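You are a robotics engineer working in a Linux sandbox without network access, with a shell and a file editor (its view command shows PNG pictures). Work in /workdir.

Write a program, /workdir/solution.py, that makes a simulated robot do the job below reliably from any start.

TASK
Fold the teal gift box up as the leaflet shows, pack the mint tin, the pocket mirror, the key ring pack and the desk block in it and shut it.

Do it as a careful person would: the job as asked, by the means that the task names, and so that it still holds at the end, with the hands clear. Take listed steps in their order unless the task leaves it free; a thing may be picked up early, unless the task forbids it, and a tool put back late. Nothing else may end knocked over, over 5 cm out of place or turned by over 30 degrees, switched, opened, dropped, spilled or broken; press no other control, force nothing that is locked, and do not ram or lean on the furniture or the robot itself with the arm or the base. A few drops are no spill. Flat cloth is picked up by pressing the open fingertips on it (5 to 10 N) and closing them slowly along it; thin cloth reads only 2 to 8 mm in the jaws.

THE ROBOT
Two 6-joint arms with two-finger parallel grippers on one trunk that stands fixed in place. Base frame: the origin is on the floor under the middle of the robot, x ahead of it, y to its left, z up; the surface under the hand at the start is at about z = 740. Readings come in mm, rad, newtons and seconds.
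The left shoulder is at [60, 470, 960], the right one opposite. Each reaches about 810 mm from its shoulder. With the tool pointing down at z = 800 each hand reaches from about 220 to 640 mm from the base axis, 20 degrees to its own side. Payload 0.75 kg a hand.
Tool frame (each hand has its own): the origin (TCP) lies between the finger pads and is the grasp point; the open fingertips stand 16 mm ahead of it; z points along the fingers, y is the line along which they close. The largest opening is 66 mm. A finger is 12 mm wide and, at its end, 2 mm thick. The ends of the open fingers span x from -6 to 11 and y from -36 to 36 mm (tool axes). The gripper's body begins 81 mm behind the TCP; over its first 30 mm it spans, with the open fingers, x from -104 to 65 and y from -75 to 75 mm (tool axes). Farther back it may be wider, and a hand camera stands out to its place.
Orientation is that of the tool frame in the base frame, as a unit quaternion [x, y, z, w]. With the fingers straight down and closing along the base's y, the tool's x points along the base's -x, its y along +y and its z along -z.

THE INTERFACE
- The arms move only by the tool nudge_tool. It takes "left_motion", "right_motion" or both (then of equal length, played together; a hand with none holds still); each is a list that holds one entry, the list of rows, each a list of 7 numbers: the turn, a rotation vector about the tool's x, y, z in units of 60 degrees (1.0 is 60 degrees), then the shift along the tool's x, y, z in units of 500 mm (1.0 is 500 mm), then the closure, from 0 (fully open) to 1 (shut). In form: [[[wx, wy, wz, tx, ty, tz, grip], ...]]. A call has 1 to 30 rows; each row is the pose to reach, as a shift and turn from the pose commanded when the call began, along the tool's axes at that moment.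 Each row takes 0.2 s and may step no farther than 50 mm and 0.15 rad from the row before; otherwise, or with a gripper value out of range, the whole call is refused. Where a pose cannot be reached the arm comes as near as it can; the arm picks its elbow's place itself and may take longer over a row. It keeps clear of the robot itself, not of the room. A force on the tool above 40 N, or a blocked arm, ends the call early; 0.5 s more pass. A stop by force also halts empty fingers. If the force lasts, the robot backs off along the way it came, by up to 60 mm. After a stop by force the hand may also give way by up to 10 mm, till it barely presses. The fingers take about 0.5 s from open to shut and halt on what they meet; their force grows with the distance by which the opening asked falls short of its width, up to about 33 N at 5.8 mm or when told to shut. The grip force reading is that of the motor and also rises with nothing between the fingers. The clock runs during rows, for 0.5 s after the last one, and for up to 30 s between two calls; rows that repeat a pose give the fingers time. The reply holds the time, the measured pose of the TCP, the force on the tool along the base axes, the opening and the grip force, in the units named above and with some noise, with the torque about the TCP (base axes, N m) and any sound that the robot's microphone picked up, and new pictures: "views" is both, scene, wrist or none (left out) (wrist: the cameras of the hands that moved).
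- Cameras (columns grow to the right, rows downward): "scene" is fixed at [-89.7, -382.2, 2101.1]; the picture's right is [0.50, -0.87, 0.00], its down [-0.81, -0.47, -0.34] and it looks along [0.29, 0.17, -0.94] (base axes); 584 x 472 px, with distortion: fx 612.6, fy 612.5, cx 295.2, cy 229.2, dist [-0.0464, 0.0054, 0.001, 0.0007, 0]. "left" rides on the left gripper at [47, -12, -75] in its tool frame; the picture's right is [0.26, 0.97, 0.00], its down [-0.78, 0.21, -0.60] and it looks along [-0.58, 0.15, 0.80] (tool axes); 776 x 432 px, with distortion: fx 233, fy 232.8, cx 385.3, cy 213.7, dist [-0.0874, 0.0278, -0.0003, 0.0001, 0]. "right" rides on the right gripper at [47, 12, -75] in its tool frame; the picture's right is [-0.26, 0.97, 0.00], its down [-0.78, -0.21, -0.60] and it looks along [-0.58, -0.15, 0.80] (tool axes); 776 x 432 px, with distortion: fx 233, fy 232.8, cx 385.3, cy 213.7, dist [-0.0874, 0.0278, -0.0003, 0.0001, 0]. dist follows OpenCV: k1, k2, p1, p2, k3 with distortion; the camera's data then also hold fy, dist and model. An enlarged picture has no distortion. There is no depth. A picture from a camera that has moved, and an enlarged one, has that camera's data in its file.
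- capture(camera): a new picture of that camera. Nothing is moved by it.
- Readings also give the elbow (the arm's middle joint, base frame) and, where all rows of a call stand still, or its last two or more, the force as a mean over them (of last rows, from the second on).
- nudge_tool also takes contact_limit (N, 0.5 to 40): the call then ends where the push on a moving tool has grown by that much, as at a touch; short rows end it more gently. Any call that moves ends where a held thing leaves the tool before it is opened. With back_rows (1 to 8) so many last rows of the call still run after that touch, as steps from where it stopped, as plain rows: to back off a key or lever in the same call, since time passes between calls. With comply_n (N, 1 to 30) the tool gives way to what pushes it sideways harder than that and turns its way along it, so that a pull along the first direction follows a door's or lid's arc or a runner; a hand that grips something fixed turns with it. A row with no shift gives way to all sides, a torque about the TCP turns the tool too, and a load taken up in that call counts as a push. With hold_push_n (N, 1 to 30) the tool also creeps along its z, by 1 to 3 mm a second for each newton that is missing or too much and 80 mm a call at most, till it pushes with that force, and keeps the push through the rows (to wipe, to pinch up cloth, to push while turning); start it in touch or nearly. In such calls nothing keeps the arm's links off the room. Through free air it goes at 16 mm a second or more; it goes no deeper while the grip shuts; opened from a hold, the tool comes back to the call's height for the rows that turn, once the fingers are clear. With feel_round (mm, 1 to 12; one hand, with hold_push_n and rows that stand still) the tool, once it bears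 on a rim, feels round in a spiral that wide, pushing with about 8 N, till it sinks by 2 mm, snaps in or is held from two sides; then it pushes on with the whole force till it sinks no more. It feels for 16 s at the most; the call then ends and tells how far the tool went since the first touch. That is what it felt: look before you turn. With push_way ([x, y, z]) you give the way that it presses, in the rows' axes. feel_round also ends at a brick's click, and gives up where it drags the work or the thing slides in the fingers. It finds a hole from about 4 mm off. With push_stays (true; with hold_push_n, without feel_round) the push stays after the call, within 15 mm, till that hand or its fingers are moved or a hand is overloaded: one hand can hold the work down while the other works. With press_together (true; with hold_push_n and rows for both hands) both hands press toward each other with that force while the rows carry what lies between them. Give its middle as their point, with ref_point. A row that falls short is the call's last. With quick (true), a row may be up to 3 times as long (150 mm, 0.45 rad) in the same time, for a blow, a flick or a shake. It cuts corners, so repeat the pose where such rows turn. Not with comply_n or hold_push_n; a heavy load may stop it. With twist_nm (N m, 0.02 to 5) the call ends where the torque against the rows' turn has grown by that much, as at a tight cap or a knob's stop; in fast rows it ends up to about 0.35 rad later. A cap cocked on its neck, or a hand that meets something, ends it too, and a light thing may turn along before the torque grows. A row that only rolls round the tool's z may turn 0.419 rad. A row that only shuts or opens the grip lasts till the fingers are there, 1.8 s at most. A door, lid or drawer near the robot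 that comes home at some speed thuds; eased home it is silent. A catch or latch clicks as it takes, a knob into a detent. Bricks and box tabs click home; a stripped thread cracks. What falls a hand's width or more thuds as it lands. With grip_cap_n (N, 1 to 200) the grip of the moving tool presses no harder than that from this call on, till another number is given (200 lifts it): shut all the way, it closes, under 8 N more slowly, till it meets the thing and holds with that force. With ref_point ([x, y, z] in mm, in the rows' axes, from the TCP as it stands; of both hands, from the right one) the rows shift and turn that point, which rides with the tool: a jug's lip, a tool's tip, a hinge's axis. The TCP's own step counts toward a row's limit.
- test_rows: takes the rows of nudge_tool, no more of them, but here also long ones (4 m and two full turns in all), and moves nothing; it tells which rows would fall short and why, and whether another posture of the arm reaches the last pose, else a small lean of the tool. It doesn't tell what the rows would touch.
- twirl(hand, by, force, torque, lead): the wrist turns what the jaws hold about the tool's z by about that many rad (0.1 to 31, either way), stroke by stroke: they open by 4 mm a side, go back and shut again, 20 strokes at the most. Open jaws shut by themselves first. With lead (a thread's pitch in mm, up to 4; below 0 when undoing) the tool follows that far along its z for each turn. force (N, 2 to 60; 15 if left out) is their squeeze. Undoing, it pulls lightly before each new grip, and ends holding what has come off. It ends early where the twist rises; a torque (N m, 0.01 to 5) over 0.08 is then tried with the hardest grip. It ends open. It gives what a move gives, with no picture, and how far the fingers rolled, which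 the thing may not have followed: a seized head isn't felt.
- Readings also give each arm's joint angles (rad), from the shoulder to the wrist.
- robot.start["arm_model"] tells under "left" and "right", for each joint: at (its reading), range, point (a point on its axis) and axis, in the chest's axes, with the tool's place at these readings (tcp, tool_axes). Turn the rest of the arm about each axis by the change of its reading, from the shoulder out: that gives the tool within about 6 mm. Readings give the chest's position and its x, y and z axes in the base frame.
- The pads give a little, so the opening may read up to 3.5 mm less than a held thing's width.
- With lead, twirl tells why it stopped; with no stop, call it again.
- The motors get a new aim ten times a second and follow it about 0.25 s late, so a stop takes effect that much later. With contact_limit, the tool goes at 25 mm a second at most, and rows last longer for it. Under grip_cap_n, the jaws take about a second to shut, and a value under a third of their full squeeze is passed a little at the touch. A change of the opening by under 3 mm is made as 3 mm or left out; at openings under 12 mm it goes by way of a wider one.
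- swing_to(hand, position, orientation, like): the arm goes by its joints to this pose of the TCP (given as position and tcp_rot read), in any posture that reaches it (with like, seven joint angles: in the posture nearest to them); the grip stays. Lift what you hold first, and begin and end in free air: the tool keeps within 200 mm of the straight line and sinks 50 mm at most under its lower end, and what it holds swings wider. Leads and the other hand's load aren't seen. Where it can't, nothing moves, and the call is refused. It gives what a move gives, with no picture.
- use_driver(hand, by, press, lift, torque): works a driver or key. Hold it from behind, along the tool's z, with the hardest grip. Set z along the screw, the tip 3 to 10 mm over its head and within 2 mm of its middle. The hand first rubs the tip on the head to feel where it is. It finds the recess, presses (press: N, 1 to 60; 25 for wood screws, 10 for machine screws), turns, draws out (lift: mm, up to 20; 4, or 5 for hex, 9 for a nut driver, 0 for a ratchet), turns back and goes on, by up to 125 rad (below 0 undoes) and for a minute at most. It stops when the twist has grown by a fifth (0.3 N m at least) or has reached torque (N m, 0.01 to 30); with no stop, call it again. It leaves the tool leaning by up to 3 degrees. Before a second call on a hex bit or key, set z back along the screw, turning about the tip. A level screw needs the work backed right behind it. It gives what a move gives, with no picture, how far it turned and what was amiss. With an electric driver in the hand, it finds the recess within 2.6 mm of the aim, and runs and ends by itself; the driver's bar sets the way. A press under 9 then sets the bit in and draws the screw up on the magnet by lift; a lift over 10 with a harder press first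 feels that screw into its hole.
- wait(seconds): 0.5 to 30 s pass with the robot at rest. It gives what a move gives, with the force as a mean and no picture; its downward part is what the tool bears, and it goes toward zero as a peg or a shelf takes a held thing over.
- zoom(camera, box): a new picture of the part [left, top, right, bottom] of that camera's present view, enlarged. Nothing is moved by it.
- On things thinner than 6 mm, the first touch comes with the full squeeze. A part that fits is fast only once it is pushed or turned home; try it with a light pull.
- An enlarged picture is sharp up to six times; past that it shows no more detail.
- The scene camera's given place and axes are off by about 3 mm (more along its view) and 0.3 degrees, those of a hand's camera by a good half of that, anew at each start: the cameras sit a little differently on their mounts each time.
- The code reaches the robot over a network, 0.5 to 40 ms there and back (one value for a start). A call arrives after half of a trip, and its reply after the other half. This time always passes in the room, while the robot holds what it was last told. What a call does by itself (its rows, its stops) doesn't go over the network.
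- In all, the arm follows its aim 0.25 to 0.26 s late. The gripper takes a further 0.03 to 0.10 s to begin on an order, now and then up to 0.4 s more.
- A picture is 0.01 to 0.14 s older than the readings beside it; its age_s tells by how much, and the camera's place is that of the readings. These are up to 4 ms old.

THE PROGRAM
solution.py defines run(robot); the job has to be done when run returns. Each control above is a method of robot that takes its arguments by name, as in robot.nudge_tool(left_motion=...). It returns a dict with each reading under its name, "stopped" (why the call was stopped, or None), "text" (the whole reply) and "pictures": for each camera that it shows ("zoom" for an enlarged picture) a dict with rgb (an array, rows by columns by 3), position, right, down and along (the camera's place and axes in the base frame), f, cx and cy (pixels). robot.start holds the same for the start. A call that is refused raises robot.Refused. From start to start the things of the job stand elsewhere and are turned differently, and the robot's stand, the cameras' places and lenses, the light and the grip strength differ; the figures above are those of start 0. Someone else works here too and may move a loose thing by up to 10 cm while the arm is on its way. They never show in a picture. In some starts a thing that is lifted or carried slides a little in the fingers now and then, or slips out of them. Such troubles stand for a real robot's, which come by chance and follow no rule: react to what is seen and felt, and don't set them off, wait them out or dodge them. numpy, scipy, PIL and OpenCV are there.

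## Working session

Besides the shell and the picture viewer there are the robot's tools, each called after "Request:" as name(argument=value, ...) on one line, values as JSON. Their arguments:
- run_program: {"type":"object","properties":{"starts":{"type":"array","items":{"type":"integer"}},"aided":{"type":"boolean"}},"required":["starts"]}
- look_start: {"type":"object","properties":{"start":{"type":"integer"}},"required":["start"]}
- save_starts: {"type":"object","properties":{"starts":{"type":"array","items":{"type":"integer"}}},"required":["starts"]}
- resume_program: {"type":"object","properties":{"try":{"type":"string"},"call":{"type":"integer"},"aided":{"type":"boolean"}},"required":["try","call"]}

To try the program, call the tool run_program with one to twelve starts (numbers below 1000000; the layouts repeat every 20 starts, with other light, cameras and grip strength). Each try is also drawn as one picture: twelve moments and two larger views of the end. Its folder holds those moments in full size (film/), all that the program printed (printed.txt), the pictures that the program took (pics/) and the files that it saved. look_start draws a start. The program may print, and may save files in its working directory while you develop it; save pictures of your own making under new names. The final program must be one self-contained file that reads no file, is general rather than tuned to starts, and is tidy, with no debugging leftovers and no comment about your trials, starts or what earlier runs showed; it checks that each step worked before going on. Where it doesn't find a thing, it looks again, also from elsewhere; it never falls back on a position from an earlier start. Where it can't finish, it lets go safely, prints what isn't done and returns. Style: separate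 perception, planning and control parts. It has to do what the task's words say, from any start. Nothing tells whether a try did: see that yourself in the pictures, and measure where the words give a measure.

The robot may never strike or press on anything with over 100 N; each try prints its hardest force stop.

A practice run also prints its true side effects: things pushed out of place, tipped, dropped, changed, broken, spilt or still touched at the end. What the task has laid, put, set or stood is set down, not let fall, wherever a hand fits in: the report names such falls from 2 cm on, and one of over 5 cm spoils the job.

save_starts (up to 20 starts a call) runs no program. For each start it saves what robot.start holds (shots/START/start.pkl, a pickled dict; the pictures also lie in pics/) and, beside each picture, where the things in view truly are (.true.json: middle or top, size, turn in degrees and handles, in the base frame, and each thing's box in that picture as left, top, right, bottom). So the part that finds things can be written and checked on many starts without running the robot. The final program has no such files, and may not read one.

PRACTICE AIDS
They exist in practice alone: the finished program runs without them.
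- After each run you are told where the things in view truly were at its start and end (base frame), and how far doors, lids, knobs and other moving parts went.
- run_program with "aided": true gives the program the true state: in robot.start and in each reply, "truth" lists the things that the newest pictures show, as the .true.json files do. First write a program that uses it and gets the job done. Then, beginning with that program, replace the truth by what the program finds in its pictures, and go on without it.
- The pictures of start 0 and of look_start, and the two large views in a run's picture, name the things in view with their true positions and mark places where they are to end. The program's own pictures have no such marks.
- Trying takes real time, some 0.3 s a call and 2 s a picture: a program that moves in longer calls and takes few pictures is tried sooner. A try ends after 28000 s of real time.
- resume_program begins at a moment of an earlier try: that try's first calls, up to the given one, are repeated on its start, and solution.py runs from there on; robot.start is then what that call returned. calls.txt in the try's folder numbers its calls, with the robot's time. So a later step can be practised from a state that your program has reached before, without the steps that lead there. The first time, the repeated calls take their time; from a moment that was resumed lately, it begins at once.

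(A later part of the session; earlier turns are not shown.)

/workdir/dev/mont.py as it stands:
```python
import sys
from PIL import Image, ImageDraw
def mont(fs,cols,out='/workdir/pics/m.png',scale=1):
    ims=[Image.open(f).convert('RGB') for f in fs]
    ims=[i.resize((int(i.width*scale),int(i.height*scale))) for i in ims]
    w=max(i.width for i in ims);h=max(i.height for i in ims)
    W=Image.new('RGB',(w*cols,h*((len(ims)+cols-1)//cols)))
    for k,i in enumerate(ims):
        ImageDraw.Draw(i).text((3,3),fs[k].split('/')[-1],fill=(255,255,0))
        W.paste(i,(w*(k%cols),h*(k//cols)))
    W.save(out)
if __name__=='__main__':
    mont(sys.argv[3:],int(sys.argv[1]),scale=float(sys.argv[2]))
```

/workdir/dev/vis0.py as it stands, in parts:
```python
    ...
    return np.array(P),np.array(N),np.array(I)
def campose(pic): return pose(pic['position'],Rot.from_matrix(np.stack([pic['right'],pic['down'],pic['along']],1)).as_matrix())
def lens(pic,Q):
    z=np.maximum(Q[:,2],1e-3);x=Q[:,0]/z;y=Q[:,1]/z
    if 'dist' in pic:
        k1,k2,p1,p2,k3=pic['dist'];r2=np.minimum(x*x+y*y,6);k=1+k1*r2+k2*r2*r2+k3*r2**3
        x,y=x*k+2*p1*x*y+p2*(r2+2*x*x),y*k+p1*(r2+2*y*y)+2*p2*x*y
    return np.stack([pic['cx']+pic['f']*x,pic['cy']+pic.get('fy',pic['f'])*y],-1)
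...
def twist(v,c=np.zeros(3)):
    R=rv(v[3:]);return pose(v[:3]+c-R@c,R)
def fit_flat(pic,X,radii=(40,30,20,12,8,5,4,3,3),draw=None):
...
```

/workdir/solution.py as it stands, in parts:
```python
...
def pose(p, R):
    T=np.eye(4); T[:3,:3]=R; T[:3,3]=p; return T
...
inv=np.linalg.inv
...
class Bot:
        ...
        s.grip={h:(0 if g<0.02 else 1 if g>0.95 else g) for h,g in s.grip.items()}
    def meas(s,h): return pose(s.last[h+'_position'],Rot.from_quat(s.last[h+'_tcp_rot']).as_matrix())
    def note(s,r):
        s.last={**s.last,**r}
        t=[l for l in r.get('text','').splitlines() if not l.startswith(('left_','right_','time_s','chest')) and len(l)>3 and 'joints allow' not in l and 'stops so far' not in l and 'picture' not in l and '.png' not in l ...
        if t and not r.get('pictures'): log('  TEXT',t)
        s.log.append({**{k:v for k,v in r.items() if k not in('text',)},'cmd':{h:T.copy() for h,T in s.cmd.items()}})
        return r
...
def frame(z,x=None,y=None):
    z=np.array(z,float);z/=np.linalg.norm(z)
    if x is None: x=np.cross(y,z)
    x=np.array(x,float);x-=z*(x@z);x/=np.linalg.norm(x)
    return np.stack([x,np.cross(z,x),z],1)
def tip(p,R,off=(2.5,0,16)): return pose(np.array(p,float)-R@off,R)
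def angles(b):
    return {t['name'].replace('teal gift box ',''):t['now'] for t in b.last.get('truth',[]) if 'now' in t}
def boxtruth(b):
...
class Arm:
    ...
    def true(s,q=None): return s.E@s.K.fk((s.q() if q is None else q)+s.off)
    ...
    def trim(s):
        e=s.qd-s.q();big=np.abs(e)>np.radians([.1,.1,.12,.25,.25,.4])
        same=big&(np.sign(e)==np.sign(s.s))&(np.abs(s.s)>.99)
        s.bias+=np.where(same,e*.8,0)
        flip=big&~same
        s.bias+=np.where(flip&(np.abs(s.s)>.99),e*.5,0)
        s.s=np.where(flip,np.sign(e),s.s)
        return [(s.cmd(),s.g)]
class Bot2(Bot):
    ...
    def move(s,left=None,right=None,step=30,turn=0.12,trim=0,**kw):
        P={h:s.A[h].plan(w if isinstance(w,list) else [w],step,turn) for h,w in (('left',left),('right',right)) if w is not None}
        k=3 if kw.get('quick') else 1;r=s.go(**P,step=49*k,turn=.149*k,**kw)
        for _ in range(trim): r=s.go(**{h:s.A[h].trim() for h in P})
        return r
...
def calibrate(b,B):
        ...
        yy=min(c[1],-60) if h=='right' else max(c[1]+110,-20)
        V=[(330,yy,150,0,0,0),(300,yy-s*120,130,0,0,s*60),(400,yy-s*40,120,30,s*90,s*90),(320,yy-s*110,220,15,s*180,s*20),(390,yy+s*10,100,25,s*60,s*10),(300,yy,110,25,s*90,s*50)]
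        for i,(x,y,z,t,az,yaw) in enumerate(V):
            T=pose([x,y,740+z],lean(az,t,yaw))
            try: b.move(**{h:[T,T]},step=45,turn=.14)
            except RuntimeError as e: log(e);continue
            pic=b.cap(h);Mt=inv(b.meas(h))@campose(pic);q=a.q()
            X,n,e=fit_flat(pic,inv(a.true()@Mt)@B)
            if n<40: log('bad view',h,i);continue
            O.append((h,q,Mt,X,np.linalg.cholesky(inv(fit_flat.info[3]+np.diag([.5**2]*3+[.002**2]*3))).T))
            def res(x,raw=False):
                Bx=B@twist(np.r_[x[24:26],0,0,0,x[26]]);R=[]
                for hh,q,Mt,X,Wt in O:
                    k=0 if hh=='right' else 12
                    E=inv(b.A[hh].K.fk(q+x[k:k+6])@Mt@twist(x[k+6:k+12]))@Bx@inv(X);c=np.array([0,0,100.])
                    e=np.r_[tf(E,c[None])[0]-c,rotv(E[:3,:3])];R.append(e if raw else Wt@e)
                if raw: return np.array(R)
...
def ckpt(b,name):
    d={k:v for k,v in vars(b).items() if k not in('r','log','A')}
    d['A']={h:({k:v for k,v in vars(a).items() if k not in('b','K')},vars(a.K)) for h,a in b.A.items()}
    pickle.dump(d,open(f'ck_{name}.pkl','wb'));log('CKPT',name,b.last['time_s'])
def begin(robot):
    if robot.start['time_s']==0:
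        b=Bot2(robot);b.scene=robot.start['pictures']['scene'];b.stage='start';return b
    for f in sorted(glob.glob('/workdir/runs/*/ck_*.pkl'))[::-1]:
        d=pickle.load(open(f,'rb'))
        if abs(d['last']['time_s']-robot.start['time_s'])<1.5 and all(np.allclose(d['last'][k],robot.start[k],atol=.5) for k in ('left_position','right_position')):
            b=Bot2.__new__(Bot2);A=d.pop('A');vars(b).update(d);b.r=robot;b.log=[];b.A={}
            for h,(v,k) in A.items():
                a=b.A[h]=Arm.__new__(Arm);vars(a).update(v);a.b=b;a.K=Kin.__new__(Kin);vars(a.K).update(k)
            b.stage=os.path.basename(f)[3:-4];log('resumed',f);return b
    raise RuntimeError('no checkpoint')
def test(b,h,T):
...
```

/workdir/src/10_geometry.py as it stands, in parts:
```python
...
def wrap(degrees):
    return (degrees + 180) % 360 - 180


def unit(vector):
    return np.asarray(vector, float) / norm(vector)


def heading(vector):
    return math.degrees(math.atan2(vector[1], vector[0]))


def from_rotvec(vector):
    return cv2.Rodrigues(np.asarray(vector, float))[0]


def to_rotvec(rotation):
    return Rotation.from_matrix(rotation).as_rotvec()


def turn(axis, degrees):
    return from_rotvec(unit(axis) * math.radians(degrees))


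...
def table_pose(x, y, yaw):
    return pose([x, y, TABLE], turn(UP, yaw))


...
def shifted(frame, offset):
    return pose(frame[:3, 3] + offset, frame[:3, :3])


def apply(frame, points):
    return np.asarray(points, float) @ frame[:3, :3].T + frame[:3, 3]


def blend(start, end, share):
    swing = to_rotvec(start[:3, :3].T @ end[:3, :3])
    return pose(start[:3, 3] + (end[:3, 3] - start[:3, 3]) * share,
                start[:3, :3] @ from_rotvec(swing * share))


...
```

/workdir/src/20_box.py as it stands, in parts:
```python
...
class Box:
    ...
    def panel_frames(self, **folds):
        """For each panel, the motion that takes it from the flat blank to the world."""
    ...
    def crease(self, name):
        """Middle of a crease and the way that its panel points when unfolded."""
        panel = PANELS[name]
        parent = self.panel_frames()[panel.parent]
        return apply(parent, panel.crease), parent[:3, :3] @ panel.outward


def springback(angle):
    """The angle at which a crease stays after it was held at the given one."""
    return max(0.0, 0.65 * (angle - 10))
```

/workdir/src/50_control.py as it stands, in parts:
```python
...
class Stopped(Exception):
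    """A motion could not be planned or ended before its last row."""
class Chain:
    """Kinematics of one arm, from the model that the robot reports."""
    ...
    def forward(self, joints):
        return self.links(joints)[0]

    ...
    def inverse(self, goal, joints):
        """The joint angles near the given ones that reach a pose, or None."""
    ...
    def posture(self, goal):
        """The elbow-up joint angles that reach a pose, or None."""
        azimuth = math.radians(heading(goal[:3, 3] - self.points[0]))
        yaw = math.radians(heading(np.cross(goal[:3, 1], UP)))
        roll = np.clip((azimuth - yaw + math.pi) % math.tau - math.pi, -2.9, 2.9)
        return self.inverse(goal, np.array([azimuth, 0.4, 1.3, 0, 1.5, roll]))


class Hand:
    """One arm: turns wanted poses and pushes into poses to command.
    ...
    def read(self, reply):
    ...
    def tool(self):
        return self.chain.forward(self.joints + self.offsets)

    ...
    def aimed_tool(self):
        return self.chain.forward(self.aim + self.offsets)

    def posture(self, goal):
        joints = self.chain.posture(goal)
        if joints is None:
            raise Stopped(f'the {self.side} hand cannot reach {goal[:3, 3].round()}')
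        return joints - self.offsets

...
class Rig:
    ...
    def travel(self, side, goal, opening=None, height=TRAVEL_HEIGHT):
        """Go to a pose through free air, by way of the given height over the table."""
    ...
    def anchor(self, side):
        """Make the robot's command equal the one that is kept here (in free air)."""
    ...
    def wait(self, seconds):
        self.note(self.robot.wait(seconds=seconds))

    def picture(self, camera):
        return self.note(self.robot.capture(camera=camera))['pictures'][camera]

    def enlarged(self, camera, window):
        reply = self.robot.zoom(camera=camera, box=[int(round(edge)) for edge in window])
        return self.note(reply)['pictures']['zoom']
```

```bash
cd /workdir; cat > src/40_planning.py <<'E'

# ============================================================================
# Planning
#
# A plan is a list of steps. Each gives the tool's true pose, the opening to
# ask for, and the force and torque that the tool is to put on the work.
# ============================================================================

MAX_OPENING = 66.0
FINGERTIP = 16.0
TRAVEL_HEIGHT = 130.0
SHOULDERS = {'left': np.array([60.0, 470.0, 960.0]), 'right': np.array([60.0, -470.0, 960.0])}
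TABLE_FRICTION = 0.3

Step = namedtuple('Step', 'tool opening wrench rows', defaults=(None, np.zeros(6), 1))


def tool_axes(closing, toward=X, lean=0.0):
    """Fingers down and closing along one direction, then the hand leant toward another."""
    closing = unit([closing[0], closing[1], 0])
    upright = np.stack([np.cross(UP, closing), closing, -UP], 1)
    return turn(np.cross(UP, toward), lean) @ upright


def fingertip(point, rotation, opening=None, push=(0, 0, 0), aside=0.0, rows=1):
    """The step that puts a fingertip, so far aside of the tool's axis, at a point."""
    lever = rotation @ [0, aside, FINGERTIP]
    wrench = np.r_[push, np.cross(lever, push) / 1000]
    return Step(pose(point - lever, rotation), opening, wrench, rows)


def reaching_axes(side, *points):
    """The natural orientation for pressing at these points, leant as the reach needs."""
    spans = [(point - SHOULDERS[side]) * [1, 1, 0] for point in points]
    span = max(spans, key=norm)
    lean = math.degrees(math.asin(np.clip((norm(span) - 565) / 216, 0, 0.65)))
    return tool_axes(np.cross(UP, span), -span, lean)


def parking_pose(side):
    sign = 1 if side == 'left' else -1
    return pose([300, sign * 330, TABLE + 240], tool_axes(turn(UP, -sign * 30) @ Y))


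def plan_slide(side, start, goal, spot, press=12.0):
    """Press a spot of the box and slide it from one pose to another."""
    points = [apply(blend(start, goal, share), [*spot, CARD]) for share in np.linspace(0, 1, 5)]
    rotation = reaching_axes(side, *points)
    down = -press * UP
    drag = down + TABLE_FRICTION * press * unit(points[-1] - points[0] + 1e-6)
    steps = [fingertip(points[0] + 40 * UP, rotation, 0),
             fingertip(points[0] + 4 * UP, rotation),
             fingertip(points[0], rotation, push=down, rows=3),
             fingertip(points[0], rotation, push=drag)]
    steps += [fingertip(point, rotation, push=drag) for point in points[1:]]
    return steps + [fingertip(points[-1], rotation, push=down, rows=2),
                    fingertip(points[-1] + 6 * UP, rotation, rows=3),
                    fingertip(points[-1] + 60 * UP, rotation)]


class FlapStroke:
    """Steps that fold a flap up from the table with one hand.

    The inner fingertip pins the card just inside the crease and the outer
    finger takes the flap's edge. The hand then rolls about the inner tip.
    """
    LEVEL = -2.5

    def __init__(self, box, names, along, sign):
        crease, self.outward = box.crease(names[0])
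        self.origin = crease + CARD / 2 * UP + along * np.cross(UP, self.outward)
        self.sign = sign
        last = PANELS[names[-1]]
        edge = apply(box.panel_frames()[names[-1]], last.crease + last.width * last.outward)
        self.reach = max((edge - crease) @ self.outward, 0.0)

    def step(self, inset, roll, width, opening=None, height=0.0, press=0.0, rows=1):
        rotation = tool_axes(self.sign * self.outward, -self.outward, roll)
        point = self.origin - (inset + 1) * self.outward + height * UP
        return fingertip(point, rotation, opening, -press * UP, -self.sign * (width / 2 + 1), rows)

    def above(self, height):
        width = min(self.reach + 15, MAX_OPENING)
        return self.step(5, self.LEVEL, width, width, height)

    def take_edge(self, press):
        wide, width = self.above(0).opening, self.reach + 4
        return [self.step(5, self.LEVEL, wide, height=-1, press=press, rows=3),
                self.step(5, self.LEVEL, width, max(width - 7, 0), -1, press),
                self.step(5, self.LEVEL, width, height=-1, press=press, rows=4)]

    def lift(self, start, end, press, squeeze):
        width = self.reach + 4
        return [self.step(5, roll, width, max(width - squeeze, 0), -1, press)
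                for roll in np.linspace(start, end, math.ceil((end - start) / 5) + 1)[1:]]

    def let_down(self, roll):
        width, wide = self.reach + 2, MAX_OPENING
        return [self.step(5, roll, width, height=-1, press=8, rows=6),
                self.step(5, roll, width, height=4, rows=2),
                self.step(7, roll, wide, wide, height=4, rows=3),
                self.step(7, 0, wide, height=70, rows=4)]

    def pinch(self, press):
        wide = self.above(0).opening
        return [self.step(5, self.LEVEL, wide, height=-1, press=press, rows=3),
                self.step(2, 0, CARD, 0, -1, press, rows=6),
                self.step(2, 0, CARD, 0, -1, press, rows=3)]

    def roll_over(self, roll, press):
        return [self.step(2, part, CARD, height=-1, press=press)
                for part in np.linspace(0, roll, math.ceil(roll / 5) + 1)[1:]]

    def roll_back(self, start, end, press):
        steps = [self.step(2, roll, CARD, height=-1, press=press)
                 for roll in np.linspace(start, end, math.ceil((start - end) / 7) + 1)[1:]]
        return steps + [self.step(2, end, CARD, height=4, rows=2),
                        self.step(14, end, 30, 30, height=6, rows=3),
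                        self.step(14, 0, 30, height=70, rows=4)]


class EarStroke:
    """Steps that swing an ear inward with one hand.

    The inner fingertip pins the box where the ear is to end, and the outer
    finger closes toward it along an arc about the ear's crease.
    """
    RADIUS = 34.0

    def __init__(self, box, name, end, sign):
        self.hinge, self.along = box.crease(name)
        self.inward = -box.crease(PANELS[name].parent)[1]
        self.end, self.sign = end, sign
        self.start = box.angles[name] - 27
        self.pin = self.on_arc(end + 4, self.RADIUS + 3)

    def on_arc(self, angle, radius):
        point = self.hinge + radius * (cos(angle) * self.along + sin(angle) * self.inward)
        return np.array([point[0], point[1], TABLE + CARD])

    def step(self, angle, height=0.0, press=0.0, rows=1):
        outer = self.on_arc(angle, np.interp(angle, [self.start, self.end], [-3, 3]) + self.RADIUS)
        outward, width = unit(outer - self.pin), min(norm(outer - self.pin), MAX_OPENING)
        rotation = tool_axes(self.sign * outward, -outward, 3)
        return fingertip(self.pin + height * UP, rotation, width, -press * UP,
                         -self.sign * (width / 2 + 1), rows)

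    def sweep(self, start, end, press):
        count = math.ceil(abs(end - start) / 10)
        return [self.step(angle, -1, press) for angle in np.linspace(start, end, count + 1)[1:]]

    def swing_in(self, press):
        return ([self.step(self.start, 5), self.step(self.start, -1, press, rows=3)]
                + self.sweep(self.start, self.end - 7, press))

    def swing_back(self, press):
        free = max(springback(self.end) - 25, self.start)
        return (self.sweep(self.end - 7, free, press)
                + [self.step(free, 5, rows=2), self.step(free, 70)])

E
cat > src/60_job.py <<'E'

# ============================================================================
# The job
# ============================================================================

class GiveUp(Exception):
    """A step could not be done."""


class Job:
    def __init__(self, robot):
        self.rig = Rig(robot)
        self.hands = self.rig.hands
        self.box = None

    def choose(self, side, options, steps_of):
        """Of several ways to do a thing, the reachable one that turns the wrist least."""
        hand, best = self.hands[side], None
        for option in options:
            steps = steps_of(option)
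            joints, cost = hand.chain.posture(steps[0].tool), 0.0
            for step in steps:
                if joints is not None:
                    joints = hand.chain.inverse(step.tool, joints)
                if joints is not None:
                    cost = max(cost, abs(joints[5]) + 0.3 * abs(joints[5] - hand.aim[5]))
            if joints is not None and (best is None or cost < best[0]):
                best = cost, option
        if best is None:
            raise Stopped(f'the {side} hand cannot reach its work')
        return best[1]

    def withdraw(self, side):
        """Let go after a stop and rise clear of the work."""
        hand = self.hands[side]
        start = hand.aimed_tool
        wider = min(hand.width + 12, MAX_OPENING)
        for steps in ([Step(shifted(start, 5 * UP), wider, rows=2)],
                      [Step(shifted(start, 70 * UP - 20 * start[:3, 2]))]):
            try:
                self.rig.move(**{side: steps})
            except Stopped:
                pass
        self.rig.anchor(side)

    def park(self, side):
        self.rig.travel(side, parking_pose(side))

    def slide_flat(self, goal):
        """Shift and turn the flat blank with both hands."""
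        plans = {'left': plan_slide('left', self.box.frame, goal, (0, -180)),
                 'right': plan_slide('right', self.box.frame, goal, (self.reachable_x(190), 190))}
        for side in ('right', 'left'):
            self.rig.travel(side, plans[side][0].tool, 0)
        self.rig.move(pace=15, **plans)
        self.box.frame = goal
        self.park('left')
        self.look('right')

    def reachable_x(self, y):
        return float(np.clip(self.box.point(0, y)[0] - 330, -75, 75))

    def slide(self, x, y):
        """Shift the box by pressing on its base."""
        goal = pose([x, y, TABLE], self.box.frame[:3, :3])
        if gap(self.box.frame, goal)[0] < 12:
            return
        steps = plan_slide('right', self.box.frame, goal, (0, 0))
        self.rig.travel('right', shifted(steps[0].tool, 40 * UP), 0)
        self.rig.move(pace=20, right=steps)
        self.box.frame = goal

    def fold_flap(self, names, goal, place, along=0.0):
        """Fold a flap up stroke by stroke until it stays at the goal angle."""
        hand, pinches = self.hands['right'], 0
        for _ in range(12):
            if norm(self.box.frame[:2, 3] - place) > 20:
                self.slide(*place)
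            sign = self.choose('right', (1, -1), lambda sign: [
                FlapStroke(self.box, names, along, sign).step(2, roll, CARD) for roll in (0, 25, 50)])
            self.rig.travel('right', FlapStroke(self.box, names, along, sign).above(75).tool, MAX_OPENING, height=90)
            self.look('right')
            angle = sum(self.box.angles[name] for name in names)
            if angle >= goal or pinches >= 2:
                return
            stroke = FlapStroke(self.box, names, along, sign)
            try:
                self.rig.move(right=[stroke.above(60), stroke.above(6), stroke.above(6)])
                self.rig.trim('right')
                if angle < 44:
                    self.rig.move(right=stroke.take_edge(22), grip_cap_n=13)
                    w0 = hand.width
                    self.rig.move(right=stroke.lift(stroke.LEVEL, 15, 22, 7), pace=45)
                    w1 = hand.width
                    self.dev_angle(names)
                    self.rig.move(right=stroke.lift(15, 47, 16, 16), pace=45, grip_cap_n=18)
                    self.rig.wait(4)
                    log('  lift', names[0], 'from', angle, 'reach', round(stroke.reach, 1), 'w', w0, w1, hand.width, 'F', hand.force)
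                    self.dev_angle(names)
                    self.rig.move(right=stroke.let_down(18), pace=45)
                else:
                    pinches += 1
                    self.rig.move(right=stroke.pinch(12), grip_cap_n=200)
                    w0 = hand.width
                    self.rig.move(right=stroke.roll_over(50, 10), pace=45)
                    w1 = hand.width
                    self.dev_angle(names)
                    self.rig.wait(10)
                    log('  pinch', names[0], 'from', angle, 'w', w0, w1, hand.width, 'F', hand.force, hand.tool[:3, 3] - hand.aimed_tool[:3, 3])
                    self.dev_angle(names)
                    self.rig.move(right=stroke.roll_back(50, -8, 10), pace=45)
            except Stopped as reason:
                log('  stopped', reason)
                self.withdraw('right')
        raise GiveUp(f'the {names[0]} does not come up')

    def fold_ear(self, name):
        hand = self.hands['right']
        for _ in range(4):
            end = 106 if self.box.angles[name] < 35 else 135
            def make(sign):
                return EarStroke(self.box, name, end, sign)
            sign = self.choose('right', (1, -1), lambda sign: make(sign).swing_in(0))
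            self.rig.travel('right', make(sign).step(make(sign).start, 75).tool, MAX_OPENING, height=90)
            self.look('right')
            if self.box.angles[name] > 72:
                return
            stroke = make(sign)
            try:
                self.rig.move(right=[stroke.step(stroke.start, 65)] * 2)
                self.rig.move(right=stroke.swing_in(16), grip_cap_n=12)
                self.rig.wait(4)
                log('  ear', name, 'w', hand.width, 'F', hand.force)
                self.dev_angle([name])
                self.rig.move(right=stroke.swing_back(16))
                log('  after', hand.tool[:3, 3] - hand.aimed_tool[:3, 3])
            except Stopped as reason:
                log('  stopped', reason)
                self.withdraw('right')
E
cat > dev/harness.py <<'E'

# ---------------------------------------------------------------- dev harness
import glob, os, pickle, time, traceback
np.set_printoptions(precision=1, suppress=True, linewidth=170)
_LOG = open('out.txt', 'w')
def log(*a): print(*a, file=_LOG, flush=True)
class Proxy:
    def __init__(s, robot): s.r = robot; s.start = robot.start; s.n = 0; s.t = robot.start['time_s']; s.truth = robot.start.get('truth'); s.Refused = getattr(robot, 'Refused', Exception); s.npic = 0
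    def __getattr__(s, name):
        def call(**k):
            r = getattr(s.r, name)(**k); s.n += 1; s.t = r.get('time_s', s.t); s.npic += len(r.get('pictures') or {})
            if r.get('pictures'): s.truth = r.get('truth')
            t = [l for l in r.get('text', '').splitlines() if not l.startswith(('left_', 'right_', 'time_s', 'chest')) and len(l) > 3 and 'joints allow' not in l and 'stops so far' not in l and 'picture' not in l and '.png' not in l]
            if t and not r.get('pictures'): log('  TEXT', s.n, t)
            return r
        return call
def tname(t): return t['name'].replace('teal gift box', '').strip()
def truth_box(box, truth):
    T = {tname(t): t for t in truth or []}
    for n in PANELS:
        if n in T: box.angles[n] = T[n]['now']
    if '' in T and box.frame is None: box.frame = table_pose(*T['']['centre'][:2], T['']['yaw'])
    x0 = np.r_[box.frame[:2, 3], heading(box.frame[:3, 0])]
    def res(x):
        b = Box(table_pose(*x), box.angles); F = b.panel_frames(); r = list((x - x0) * .001)
        if '' in T: r += list(x[:2] - T['']['centre'][:2]) + [wrap(x[2] - T['']['yaw'])]
        for n, p in PANELS.items():
            if n in T and p.parent:
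                c, o = b.crease(n); ax = F[p.parent][:3, :3] @ np.cross(p.outward, UP); d = np.array(T[n]['pivot']) - c
                d -= ax * (d @ ax) * (0 if n.endswith(('wall', 'top', 'flap')) or n == 'lid' else 1)
                if p.parent == 'base' or all(a in T or abs(box.angles[a]) < .5 for a in anc(n)): r += list(d[:2])
        return r
    box.frame = table_pose(*least_squares(res, x0, loss='soft_l1').x)
def anc(n):
    p = PANELS[n].parent
    return [] if p in (None, 'base') else [p] + anc(p)
def show(box): return 'box %s %.1f ' % (box.frame[:2, 3], heading(box.frame[:3, 0]) % 360) + ' '.join('%s=%.0f' % (''.join(w[0] for w in k.split()), v) for k, v in box.angles.items() if abs(v) > .6)
def dev_scene(self, half=300):
    if 'DRY' in globals(): return
    pic = self.scene; c = self.box.point(0, 60, 30); u = lens(pic, apply(inv(campose(pic)), [c]))[0]; h, w = pic['rgb'].shape[:2]
    hw = min(half * pic['f'] / norm(c - pic['position']), w / 2); hh = hw * h / w
    x = min(max(u[0], hw), w - hw); y = min(max(u[1], hh), h - hh)
    self.rig.enlarged('scene', [x - hw, y - hh, x + hw, y + hh]); truth_box(self.box, self.rig.robot.truth)
def dev_look(self, side):
    if 'DRY' in globals(): return
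    R = self.rig.robot; pic = self.rig.picture(side); tw = R.truth; truth_box(self.box, tw); dev_scene(self)
    truth_box(self.box, list({t['name']: t for t in (tw or []) + (R.truth or [])}.values()))
    h = self.hands[side]
    pickle.dump(dict(pic=pic, eye=h.tool @ inv(h.reading) @ campose(pic) @ h.mount, frame=self.box.frame, angles=self.box.angles, tool=h.tool, side=side), open('look_%04d.pkl' % R.n, 'wb'))
    log('t%.0f c%d p%d' % (R.t, R.n, R.npic), show(self.box))
def dev_angle(self, names, side='right'):
    if 'DRY' in globals(): return
    self.rig.picture(side); T = {tname(t): t for t in self.rig.robot.truth or []}
    log('    p%d' % self.rig.robot.npic, [T[n]['now'] if n in T else None for n in names], T.get('', {}).get('centre'), T.get('', {}).get('yaw'), T.get('', {}).get('tilt'))
Job.look = dev_look; Job.dev_angle = dev_angle; Job.dev_scene = dev_scene
def dev_calibrate(self):
    B = self.box.frame; O = []; c = B[:3, 3]
    for h in ('right', 'left'):
        a = self.hands[h]; s = 1 if h == 'right' else -1
        self.park('left' if h == 'right' else 'right')
        yy = min(c[1], -60) if h == 'right' else max(c[1] + 110, -20)
        V = [(330, yy, 150, 0, 0, 0), (300, yy - s * 120, 130, 0, 0, s * 60), (400, yy - s * 40, 120, 30, s * 90, s * 90), (320, yy - s * 110, 220, 15, s * 180, s * 20), (390, yy + s * 10, 100, 25, s * 60, s * 10), (300, yy, 110, 25, s * 90, s * 50)]
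        for i, (x, y, z, t, az, yaw) in enumerate(V):
            try: self.rig.travel(h, pose([x, y, TABLE + z], tool_axes(turn(UP, yaw) @ Y, -(turn(UP, az) @ X), t)), 66, height=0)
            except Stopped as e: log(e); continue
            if 'DRY' in globals(): continue
            pic = self.rig.picture(h); Mt = inv(a.reading) @ campose(pic); q = a.joints
            Xc, n, e = fit_flat(pic, inv(a.tool @ Mt) @ B)
            if n < 40: log('bad view', h, i); continue
            O.append((h, q, Mt, Xc, np.linalg.cholesky(inv(fit_flat.info[3] + np.diag([.5**2] * 3 + [.002**2] * 3))).T))
            def res(x, raw=False):
                Bx = B @ twist(np.r_[x[24:26], 0, 0, 0, x[26]]); R = []
                for hh, q, Mt, Xc, Wt in O:
                    k = 0 if hh == 'right' else 12
                    E = inv(self.hands[hh].chain.forward(q + x[k:k + 6]) @ Mt @ twist(x[k + 6:k + 12])) @ Bx @ inv(Xc); c = np.array([0, 0, 100.])
                    e = np.r_[apply(E, c) - c, to_rotvec(E[:3, :3])]; R.append(e if raw else Wt @ e)
                return np.array(R) if raw else np.r_[np.ravel(R), x / sig]
            sig = np.r_[np.tile([.04] * 6 + [1.5] * 3 + [.004] * 3, 2), .3, .3, .002]
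            if i in (0, len(V) - 1):
                x = least_squares(res, np.zeros(27), x_scale=sig).x
                for hh, k in (('right', 0), ('left', 12)): self.hands[hh].offsets = x[k:k + 6]; self.hands[hh].mount = twist(x[k + 6:k + 12])
    if O: log('cal', np.degrees(x[:6]), x[6:9], np.degrees(x[12:18]), x[18:21], res(x, True)[:, :3].std(0))
def ckpt(job, name):
    R = job.rig.robot
    if 'DRY' in globals(): return
    d = {k: v for k, v in vars(job).items() if k not in ('rig', 'hands', 'box', 'sight')}
    H = {s: ({k: v for k, v in vars(h).items() if k != 'chain'}, vars(h.chain)) for s, h in job.hands.items()}
    pickle.dump(dict(job=d, hands=H, box=vars(job.box), t=R.t, n=R.n), open(f'ck_{name}.pkl', 'wb')); log('CKPT', name, 'call', R.n, 't', R.t, 'wall %.0f' % (time.time() - T0))
def load(job, d, R):
    vars(job).update(d['job']); job.rig = Rig.__new__(Rig); job.rig.robot = R; job.rig.hands = job.hands = {}
    for s, (v, c) in d['hands'].items():
        h = job.hands[s] = Hand.__new__(Hand); vars(h).update(v); h.chain = Chain.__new__(Chain); vars(h.chain).update(c)
    job.box = Box(None); vars(job.box).update(d['box']); R.n = d['n']
def begin(robot):
    R = Proxy(robot)
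    if robot.start['time_s'] == 0:
        job = Job(R); job.scene = robot.start['pictures']['scene']; job.box = Box(None); truth_box(job.box, R.truth); return job, None
    for f in ([DRY] if 'DRY' in globals() else sorted(glob.glob('/workdir/runs/*/ck_*.pkl'))[::-1]):
        d = pickle.load(open(f, 'rb'))
        if 'hands' in d and ('DRY' in globals() or abs(d['t'] - R.t) < 2.5 and all(np.allclose(d['hands'][s][0]['reading'][:3, 3], robot.start[s + '_position'], atol=.6) for s in ('left', 'right'))):
            job = Job.__new__(Job); load(job, d, R); log('resumed', f); return job, os.path.basename(f)[3:-4]
    raise RuntimeError('no checkpoint')
def run(robot):
    global T0
    T0 = time.time(); job, done = begin(robot); names = [n for n, _ in STAGES]
    try:
        for n, f in STAGES[names.index(done) + 1 if done in names else 0:]:
            f(job); ckpt(job, n)
    except Exception:
        log(traceback.format_exc()[-900:])
        if 'DRY' in globals(): raise
    log('end wall %.0f' % (time.time() - T0))
E
cat > dev/vis1.py <<'E'
def tf(T,P): return apply(T,P)
def twist2(v,c): return pose(v[:3]+c-from_rotvec(v[3:])@c,from_rotvec(v[3:]))
Rot=Rotation
E
sed -e 's/^TH=2.6/TH=3.0/' -e '/^def tf/d' -e '/^def twist/,+1d' -e 's/twist(/twist2(/g' dev/vis0.py >> dev/vis1.py
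cat > dev/s1.py <<'E'
def st_slide(j):
    j.slide_flat(table_pose(330, min(j.box.frame[1, 3] + 20, -200), 180))
STAGES = [('cal', dev_calibrate), ('slide', st_slide),
          ('far', lambda j: j.fold_flap(['left side'], 78, (330, j.box.frame[1, 3]))),
          ('near', lambda j: j.fold_flap(['right side'], 78, (378, j.box.frame[1, 3]))),
          ('ear1', lambda j: (j.slide(355, j.box.frame[1, 3]), j.fold_ear('right front ear'))),
          ]
E
cat > dev/b.sh <<'E'
#!/bin/bash
cd /workdir; cat src/*.py dev/vis1.py dev/harness.py "$@" > solution.py
E
chmod +x dev/b.sh; cat > dev/dry.py <<'E'
# kinematic dry run of solution.py.  usage: dry.py START | runs/NNN/ck_x.pkl
import sys,pickle,os,numpy as np
from scipy.spatial.transform import Rotation as Rot
arg=sys.argv[1];ck=None if arg.isdigit() else os.path.abspath(arg);os.makedirs('/tmp/dry',exist_ok=True);os.chdir('/tmp/dry')
g={'DRY':ck};exec(open('/workdir/solution.py').read(),g)
if ck: start={'time_s':1}
else:
    import json
    start=pickle.load(open(f'/workdir/shots/{arg}/start.pkl','rb'));start['truth']=json.load(open(f'/workdir/shots/{arg}/pics/000_scene.true.json'))['things']
class R:
    def __getattr__(s,n): return lambda **k:{'stopped':None,'text':'','pictures':{'zoom':None,'left':None,'right':None,'scene':None}}
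r=R();r.start=start
def note(s,r):
    for h in s.hands.values(): h.joints=h.aim;h.reading=h.chain.forward(h.aim);h.width=h.opening
    return r
g['Rig'].note=note
def look(j,side):
    for n,v in g.get('DRYFOLD',lambda j:{})(j).items(): j.box.angles[n]=v
def angle(j,names,side=None):
    for n in names: j.box.angles[n]=min(j.box.angles[n]+(20 if 'ear' not in n else 42)/len(names),85)
g['Job'].look=look;g['Job'].dev_angle=angle
g['run'](r);print(open('out.txt').read()[-300:]);print('dry ok')
E
cat > dev/o.sh <<'E'
#!/bin/bash
cd /workdir; n=$(ls runs | tail -1 | cut -c1-3); for d in runs/${n}_*; do echo $d; cut -c1-${1:-200} $d/out.txt; done; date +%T
E
dev/b.sh dev/s1.py; for s in 10 0 17 8; do python3 dev/dry.py $s 2>&1 | tail -4; done
```

```text
  after [0. 0. 0.]
end wall 2

dry ok
  after [0. 0. 0.]
end wall 1

dry ok
  after [0. 0. 0.]
end wall 1

dry ok
  after [0. 0. 0.]
end wall 1

dry ok
```

Request:
run_program(starts=[10,0], aided=true)

```text
start 10: the program ran to its end; ended at 292 s after 182 calls; force stops 0; side effects: none; picture: runs/025_start10/film.png
truly, at the start (base frame, mm): teal gift box middle [406.0, -191.0, 741.0], turned 162.0 degrees; mint tin middle [429.0, 176.0, 752.0], turned -10.0 degrees; teal gift box inside top [405.0, -192.0, 743.0], turned 162.0 degrees; pocket mirror middle [531.0, 258.0, 752.0], turned 7.0 degrees; key ring pack middle [451.0, 276.0, 752.0], turned -16.0 degrees; desk block middle [507.0, 157.0, 752.0], turned -17.0 degrees; teal gift box right side middle [290.0, -153.0, 741.0], turned to 0.0 degrees (shut 90.0, open 0.0); teal gift box right front ear middle [329.0, -32.0, 741.0], turned to -0.0 degrees (shut 90.0, open 0.0); teal gift box front wall middle [445.0, -70.0, 741.0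], turned to -0.0 degrees (shut 90.0, open 0.0); teal gift box wall top middle [454.0, -43.0, 741.0], turned to -0.0 degrees (shut 90.0, open 0.0); order tray middle [480.0, 217.0, 744.0], turned -13.0 degrees; teal gift box inner wall middle [462.0, -17.0, 741.0], turned to 0.0 degrees (shut 90.0, open 0.0); teal gift box right back ear middle [251.0, -273.0, 741.0], turned to 0.0 degrees (shut 90.0, open 0.0); teal gift box back wall middle [366.0, -311.0, 741.0], turned to -0.0 degrees (shut 90.0, open 0.0); white printed t-shirt middle [536.0, 465.0, 764.0], its own corners (two of the hem, then the upper outer ends) [[529.0, 495.0, 741.0], [517.0, 473.0, 741.0], [560.0, 416.0, 741.0], [456.0, 481.0, 747.0]], the middle of its top edge [597.0, 466.0, 750.0], 23% lying open; teal gift box left side middle [521.0, -228.0, 741.0], turned to 0.0 degrees (shut 90.0, open 0.0)
truly, at the end (base frame, mm): teal gift box middle [350.0, -196.0, 741.0], turned 171.0 degrees; mint tin middle [429.0, 176.0, 752.0], turned -10.0 degrees; teal gift box inside top [350.0, -198.0, 743.0], turned 171.0 degrees; pocket mirror middle [531.0, 258.0, 752.0], turned 7.0 degrees; key ring pack middle [451.0, 276.0, 752.0], turned -16.0 degrees; desk block middle [507.0, 157.0, 752.0], turned -17.0 degrees; teal gift box left side middle [470.0, -215.0, 742.0], turned to 0.0 degrees (shut 90.0, open 0.0); teal gift box left back ear middle [450.0, -340.0, 742.0], turned to 0.0 degrees (shut 90.0, open 0.0); teal gift box left front ear middle [490.0, -89.0, 742.0], turned to 0.0 degrees (shut 90.0, open 0.0); teal gift box back wall middle [330.0, -321.0, 742.0], turned to 0.0 degrees (shut 90.0, open 0.0); teal gift box front wall middle [370.0, -71.0, 742.0], turned to 0.0 degrees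 (shut 90.0, open 0.0); teal gift box wall top middle [374.0, -43.0, 742.0], turned to -0.0 degrees (shut 90.0, open 0.0); teal gift box inner wall middle [379.0, -15.0, 742.0], turned to 0.0 degrees (shut 90.0, open 0.0); teal gift box right side middle [230.0, -177.0, 742.0], turned to 0.0 degrees (shut 90.0, open 0.0); teal gift box left lid wing middle [420.0, -462.0, 742.0], turned to 0.0 degrees (shut 90.0, open 0.0); teal gift box right back ear middle [210.0, -301.0, 742.0], turned to 0.0 degrees (shut 90.0, open 0.0)
truly, parts that move: teal gift box right side turns from 90 (shut) to 0 (open) degrees: 0 at the start, 0 to 0 on the way, 0 at the end; teal gift box right front ear turns from 90 (shut) to 0 (open) degrees: -0 at the start, -0 to -0 on the way, 0 at the end; teal gift box front wall turns from 90 (shut) to 0 (open) degrees: -0 at the start, -0 to 0.1 on the way, 0 at the end; teal gift box wall top turns from 90 (shut) to 0 (open) degrees: -0 at the start, -0 to -0 on the way, -0 at the end; teal gift box inner wall turns from 90 (shut) to 0 (open) degrees: 0 at the start, 0 to 0 on the way, 0 at the end; teal gift box right back ear turns from 90 (shut) to 0 (open) degrees: 0 at the start, 0 to 0 on the way, 0 at the end; teal gift box back wall turns from 90 (shut) to 0 (open) degrees: -0 at the start, -0 to -0 on the way, 0 at the end; teal gift box left side turns from 90 (shut) to 0 (open) degrees: 0 at the start, 0 to 0.7 on the way, 0 at the end

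start 0: the program ran to its end; ended at 46 s after 29 calls; force stops 1, the hardest at 43 N; side effects: gift box inner is still touched; gift box lid is still touched; picture: runs/025_start0/film.png
truly, at the start (base frame, mm): teal gift box middle [296.0, -215.0, 741.0], turned -175.0 degrees; mint tin middle [404.0, 89.0, 752.0], turned 54.0 degrees; teal gift box inside top [296.0, -217.0, 743.0], turned -175.0 degrees; pocket mirror middle [372.0, 216.0, 752.0], turned 71.0 degrees; key ring pack middle [323.0, 151.0, 752.0], turned 48.0 degrees; desk block middle [453.0, 151.0, 752.0], turned 47.0 degrees; teal gift box front wall middle [285.0, -89.0, 741.0], turned to -0.0 degrees (shut 90.0, open 0.0); teal gift box wall top middle [283.0, -60.0, 741.0], turned to -0.0 degrees (shut 90.0, open 0.0); order tray middle [388.0, 152.0, 744.0], turned 51.0 degrees; teal gift box left front ear middle [406.0, -77.0, 741.0], turned to -0.0 degrees (shut 90.0, open 0.0); teal gift box inner wall middle [280.0, -33.0, 741.0], turned to 0.0 degrees (shut 90.0, open 0.0); teal gift box left side middle [417.0, -204.0, 741.0], turned to 0.0 degrees (shut 90.0, open 0.0); teal gift box right front ear middle [164.0, -99.0, 741.0], turned to -0.0 degrees (shut 90.0, open 0.0); teal gift box right side middle [175.0, -226.0, 741.0], turned to 0.0 degrees (shut 90.0, open 0.0); teal gift box back wall middle [307.0, -341.0, 741.0], turned to -0.0 degrees (shut 90.0, open 0.0); teal gift box left back ear middle [428.0, -330.0, 741.0], turned to 0.0 degrees (shut 90.0, open 0.0)
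truly, at the end (base frame, mm): teal gift box middle [300.0, -214.0, 742.0], turned -175.0 degrees; mint tin middle [404.0, 89.0, 752.0], turned 54.0 degrees; teal gift box inside top [300.0, -216.0, 743.0], turned -175.0 degrees; pocket mirror middle [372.0, 216.0, 752.0], turned 71.0 degrees; key ring pack middle [323.0, 151.0, 752.0], turned 48.0 degrees; desk block middle [453.0, 151.0, 752.0], turned 47.0 degrees; teal gift box inner wall middle [285.0, -32.0, 741.0], turned to 0.1 degrees (shut 90.0, open 0.0); teal gift box wall top middle [287.0, -60.0, 741.0], turned to -0.1 degrees (shut 90.0, open 0.0); teal gift box front wall middle [290.0, -88.0, 742.0], turned to 0.0 degrees (shut 90.0, open 0.0); teal gift box lid middle [320.0, -462.0, 741.0], turned to 0.0 degrees (shut 90.0, open 0.0); teal gift box back wall middle [310.0, -341.0, 742.0], turned to -0.0 degrees (shut 90.0, open 0.0); teal gift box left lid wing middle [432.0, -456.0, 742.0], turned to 0.1 degrees (shut 90.0, open 0.0); teal gift box left back ear middle [431.0, -330.0, 742.0], turned to 0.0 degrees (shut 90.0, open 0.0); teal gift box left front ear middle [411.0, -77.0, 742.0], turned to 0.0 degrees (shut 90.0, open 0.0); teal gift box right front ear middle [168.0, -97.0, 742.0], turned to 0.0 degrees (shut 90.0, open 0.0); teal gift box right lid wing middle [209.0, -474.0, 742.0], turned to 0.1 degrees (shut 90.0, open 0.0)
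truly, parts that move: teal gift box front wall turns from 90 (shut) to 0 (open) degrees: -0 at the start, -0 to -0 on the way, 0 at the end; teal gift box wall top turns from 90 (shut) to 0 (open) degrees: -0 at the start, -0.1 to -0 on the way, -0.1 at the end; teal gift box left front ear turns from 90 (shut) to 0 (open) degrees: -0 at the start, -0 to -0 on the way, 0 at the end; teal gift box inner wall turns from 90 (shut) to 0 (open) degrees: 0 at the start, 0 to 0.1 on the way, 0.1 at the end; teal gift box left side turns from 90 (shut) to 0 (open) degrees: 0 at the start, 0 to 0 on the way, 0 at the end; teal gift box right front ear turns from 90 (shut) to 0 (open) degrees: -0 at the start, -0 to -0 on the way, 0 at the end; teal gift box right side turns from 90 (shut) to 0 (open) degrees: 0 at the start, 0 to 0 on the way, 0 at the end; teal gift box back wall turns from 90 (shut) to 0 (open) degrees: -0 at the start, -0 to -0 on the way, -0 at the end
```

```bash
/workdir/dev/o.sh
```

```text
runs/025_start0
the left hand cannot reach [400.  20. 860.]
cal [ 0.8 -1.5  1.6  1.1 -3.8 -3.2] [ 0.  -1.5 -1.4] [-0.2  0.8 -1.1 -1.3  2.2  1.9] [-0.2  0.7  4.6] [1.5 1.  0.6]
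CKPT cal call 26 t 37.3 wall 60
  TEXT 29 ['stopped in row 11 (right hand): the force on the tool passed its limit at 43 N (the readings are from after the stop); the commanded pose is now the measured one']
Traceback (most recent call last):
  File "solution.py", line 926, in run
    f(job); ckpt(job, n)
    ~^^^^^
  File "solution.py", line 932, in st_slide
    j.slide_flat(table_pose(330, min(j.box.frame[1, 3] + 20, -200), 180))
    ~~~~~~~~~~~~^^^^^^^^^^^^^^^^^^^^^^^^^^^^^^^^^^^^^^^^^^^^^^^^^^^^^^^^^
  File "solution.py", line 668, in slide_flat
    self.rig.move(pace=15, **plans)
    ~~~~~~~~~~~~~^^^^^^^^^^^^^^^^^^
  File "solution.py", line 538, in move
    self.send(rows, **options)
    ~~~~~~~~~^^^^^^^^^^^^^^^^^
  File "solution.py", line 553, in send
    raise Stopped(reply['stopped'] or 'out of reach')
<run_path>.Stopped: stopped in row 11 (right hand): the force on the tool passed its limit at 43 N (the readings are from after the stop); the commanded pose is now the measured one

end wall 74
runs/025_start10
the left hand cannot reach [400.  20. 860.]
cal [ 0.1 -0.  -0.2  0.2  0.   0.3] [ 0.5 -0.  -1.3] [ 0.7  0.1  0.1 -2.1 -1.   3. ] [ 0.  -2.1  0.1] [0.2 0.5 0.4]
CKPT cal call 26 t 36.5 wall 56
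t52 c32 p13 box [ 358.4 -196.8] 171.9 
CKPT slide call 32 t 52.1 wall 89
t63 c37 p15 box [ 341.7 -198.1] 172.9 
    p16 [0.0] [343.0, -198.0, 741.0] 173.0 0
  lift left side from 0.0 reach 49.7 w 56.4 47.4 35.4 F [-1.2 -3.  17.5]
    p17 [0.0] [344.0, -198.0, 741.0] 173.0 0
t81 c49 p19 box [ 344.5 -198. ] 172.7 
    p20 [0.0] [346.0, -198.0, 741.0] 172.0 0
  lift left side from 0.0 reach 49.7 w 55.5 46.5 35.7 F [ 0.4  0.6 14.4]
    p21 [0.0] [347.0, -198.0, 741.0] 172.0 0
t98 c61 p23 box [ 347.  -198.1] 172.3 
    p24 [0.0] [349.0, -198.0, 741.0] 172.0 0
  lift left side from 0.0 reach 49.7 w 56.1 45.9 36.0 F [-1.1 -0.5 15.7]
    p25 [0.0] [350.0, -198.0, 741.0] 172.0 0
t116 c73 p27 box [ 351.2 -197.7] 172.1 
    p28 [0.1] [352.0, -198.0, 741.0] 172.0 0
  lift left side from 0.0 reach 49.7 w 56.1 47.1 35.7 F [ 2.4  1.8 13.9]
    p29 [0.1] [353.0, -198.0, 741.0] 172.0 0
t143 c87 p31 box [ 340.  -198.9] 172.6 
    p32 [0.0] [341.0, -199.0, 741.0] 172.0 0
  lift left side from 0.1 reach 49.7 w 56.7 46.5 35.4 F [ 0.8  0.4 16.1]
    p33 [0.0] [343.0, -199.0, 741.0] 172.0 0
t160 c99 p35 box [ 342.6 -198.2] 172.3 
    p36 [0.0] [344.0, -198.0, 741.0] 172.0 0
  lift left side from 0.0 reach 49.7 w 56.1 47.4 36.3 F [-0.4 -0.5 16.8]
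    p37 [0.0] [346.0, -198.0, 741.0] 172.0 0
t178 c111 p39 box [ 345.9 -197.9] 172.0 
    p40 [0.1] [347.0, -198.0, 741.0] 172.0 0
  lift left side from 0.0 reach 49.7 w 57.0 48.0 36.0 F [ 0.2 -0.9 15.8]
    p41 [0.1] [349.0, -198.0, 741.0] 172.0 0
t196 c123 p43 box [ 349.6 -197.8] 171.6 
    p44 [0.1] [351.0, -198.0, 741.0] 171.0 0
  lift left side from 0.1 reach 49.7 w 55.2 46.2 36.3 F [ 0.9  0.5 15.2]
    p45 [0.1] [352.0, -198.0, 741.0] 171.0 0
t214 c135 p47 box [ 351.4 -197.6] 171.4 
    p48 [0.1] [352.0, -198.0, 741.0] 171.0 0
  lift left side from 0.1 reach 49.7 w 56.1 46.5 36.3 F [-1.2  0.1 17.9]
    p49 [0.1] [353.0, -198.0, 741.0] 171.0 0
t240 c149 p51 box [ 341.8 -196.1] 171.8 
    p52 [0.0] [343.0, -196.0, 741.0] 172.0 0
  lift left side from 0.1 reach 49.7 w 56.4 47.4 36.3 F [ 1.8  0.1 13.7]
    p53 [0.0] [344.0, -196.0, 741.0] 171.0 0
t258 c161 p55 box [ 344.4 -196.1] 171.6 
    p56 [0.0] [345.0, -196.0, 741.0] 171.0 0
  lift left side from 0.0 reach 49.7 w 55.8 47.4 36.3 F [-0.3 -0.2 16.1]
    p57 [0.0] [346.0, -196.0, 741.0] 171.0 0
t276 c173 p59 box [ 347.5 -195.8] 171.1 
    p60 [0.0] [349.0, -196.0, 741.0] 171.0 0
  lift left side from 0.0 reach 49.7 w 55.5 46.5 36.6 F [ 0.9 -0.2 13.4]
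    p61 [0.0] [350.0, -196.0, 741.0] 171.0 0
Traceback (most recent call last):
  File "solution.py", line 926, in run
    f(job); ckpt(job, n)
    ~^^^^^
  File "solution.py", line 934, in <lambda>
    ('far', lambda j: j.fold_flap(['left side'], 78, (330, j.box.frame[1, 3]))),
                      ~~~~~~~~~~~^^^^^^^^^^^^^^^^^^^^^^^^^^^^^^^^^^^^^^^^^^^^^
  File "solution.py", line 728, in fold_flap
    raise GiveUp(f'the {names[0]} does not come up')
<run_path>.GiveUp: the left side does not come up

end wall 591
09:54:23
```

```bash
cd /workdir; ls runs/025_start10/pics | grep png | sed -n 14,24p; python3 dev/mont.py 2 1 runs/025_start10/pics/0{14,16}_right.png runs/025_start10/pics/015_zoom.png runs/025_start0/film/11_*.png
```

```text
031_left.png
038_right.png
039_zoom.png
045_right.png
046_zoom.png
052_right.png
056_right.png
059_right.png
060_zoom.png
067_right.png
071_right.pngTraceback (most recent call last):
  File "/workdir/dev/mont.py", line 13, in <module>
    mont(sys.argv[3:],int(sys.argv[1]),scale=float(sys.argv[2]))
    ~~~~^^^^^^^^^^^^^^^^^^^^^^^^^^^^^^^^^^^^^^^^^^^^^^^^^^^^^^^^
  File "/workdir/dev/mont.py", line 4, in mont
    ims=[Image.open(f).convert('RGB') for f in fs]
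         ~~~~~~~~~~^^^
    fp = builtins.open(filename, "rb")
FileNotFoundError: [Errno 2] No such file or directory: 'runs/025_start10/pics/015_zoom.png'
```

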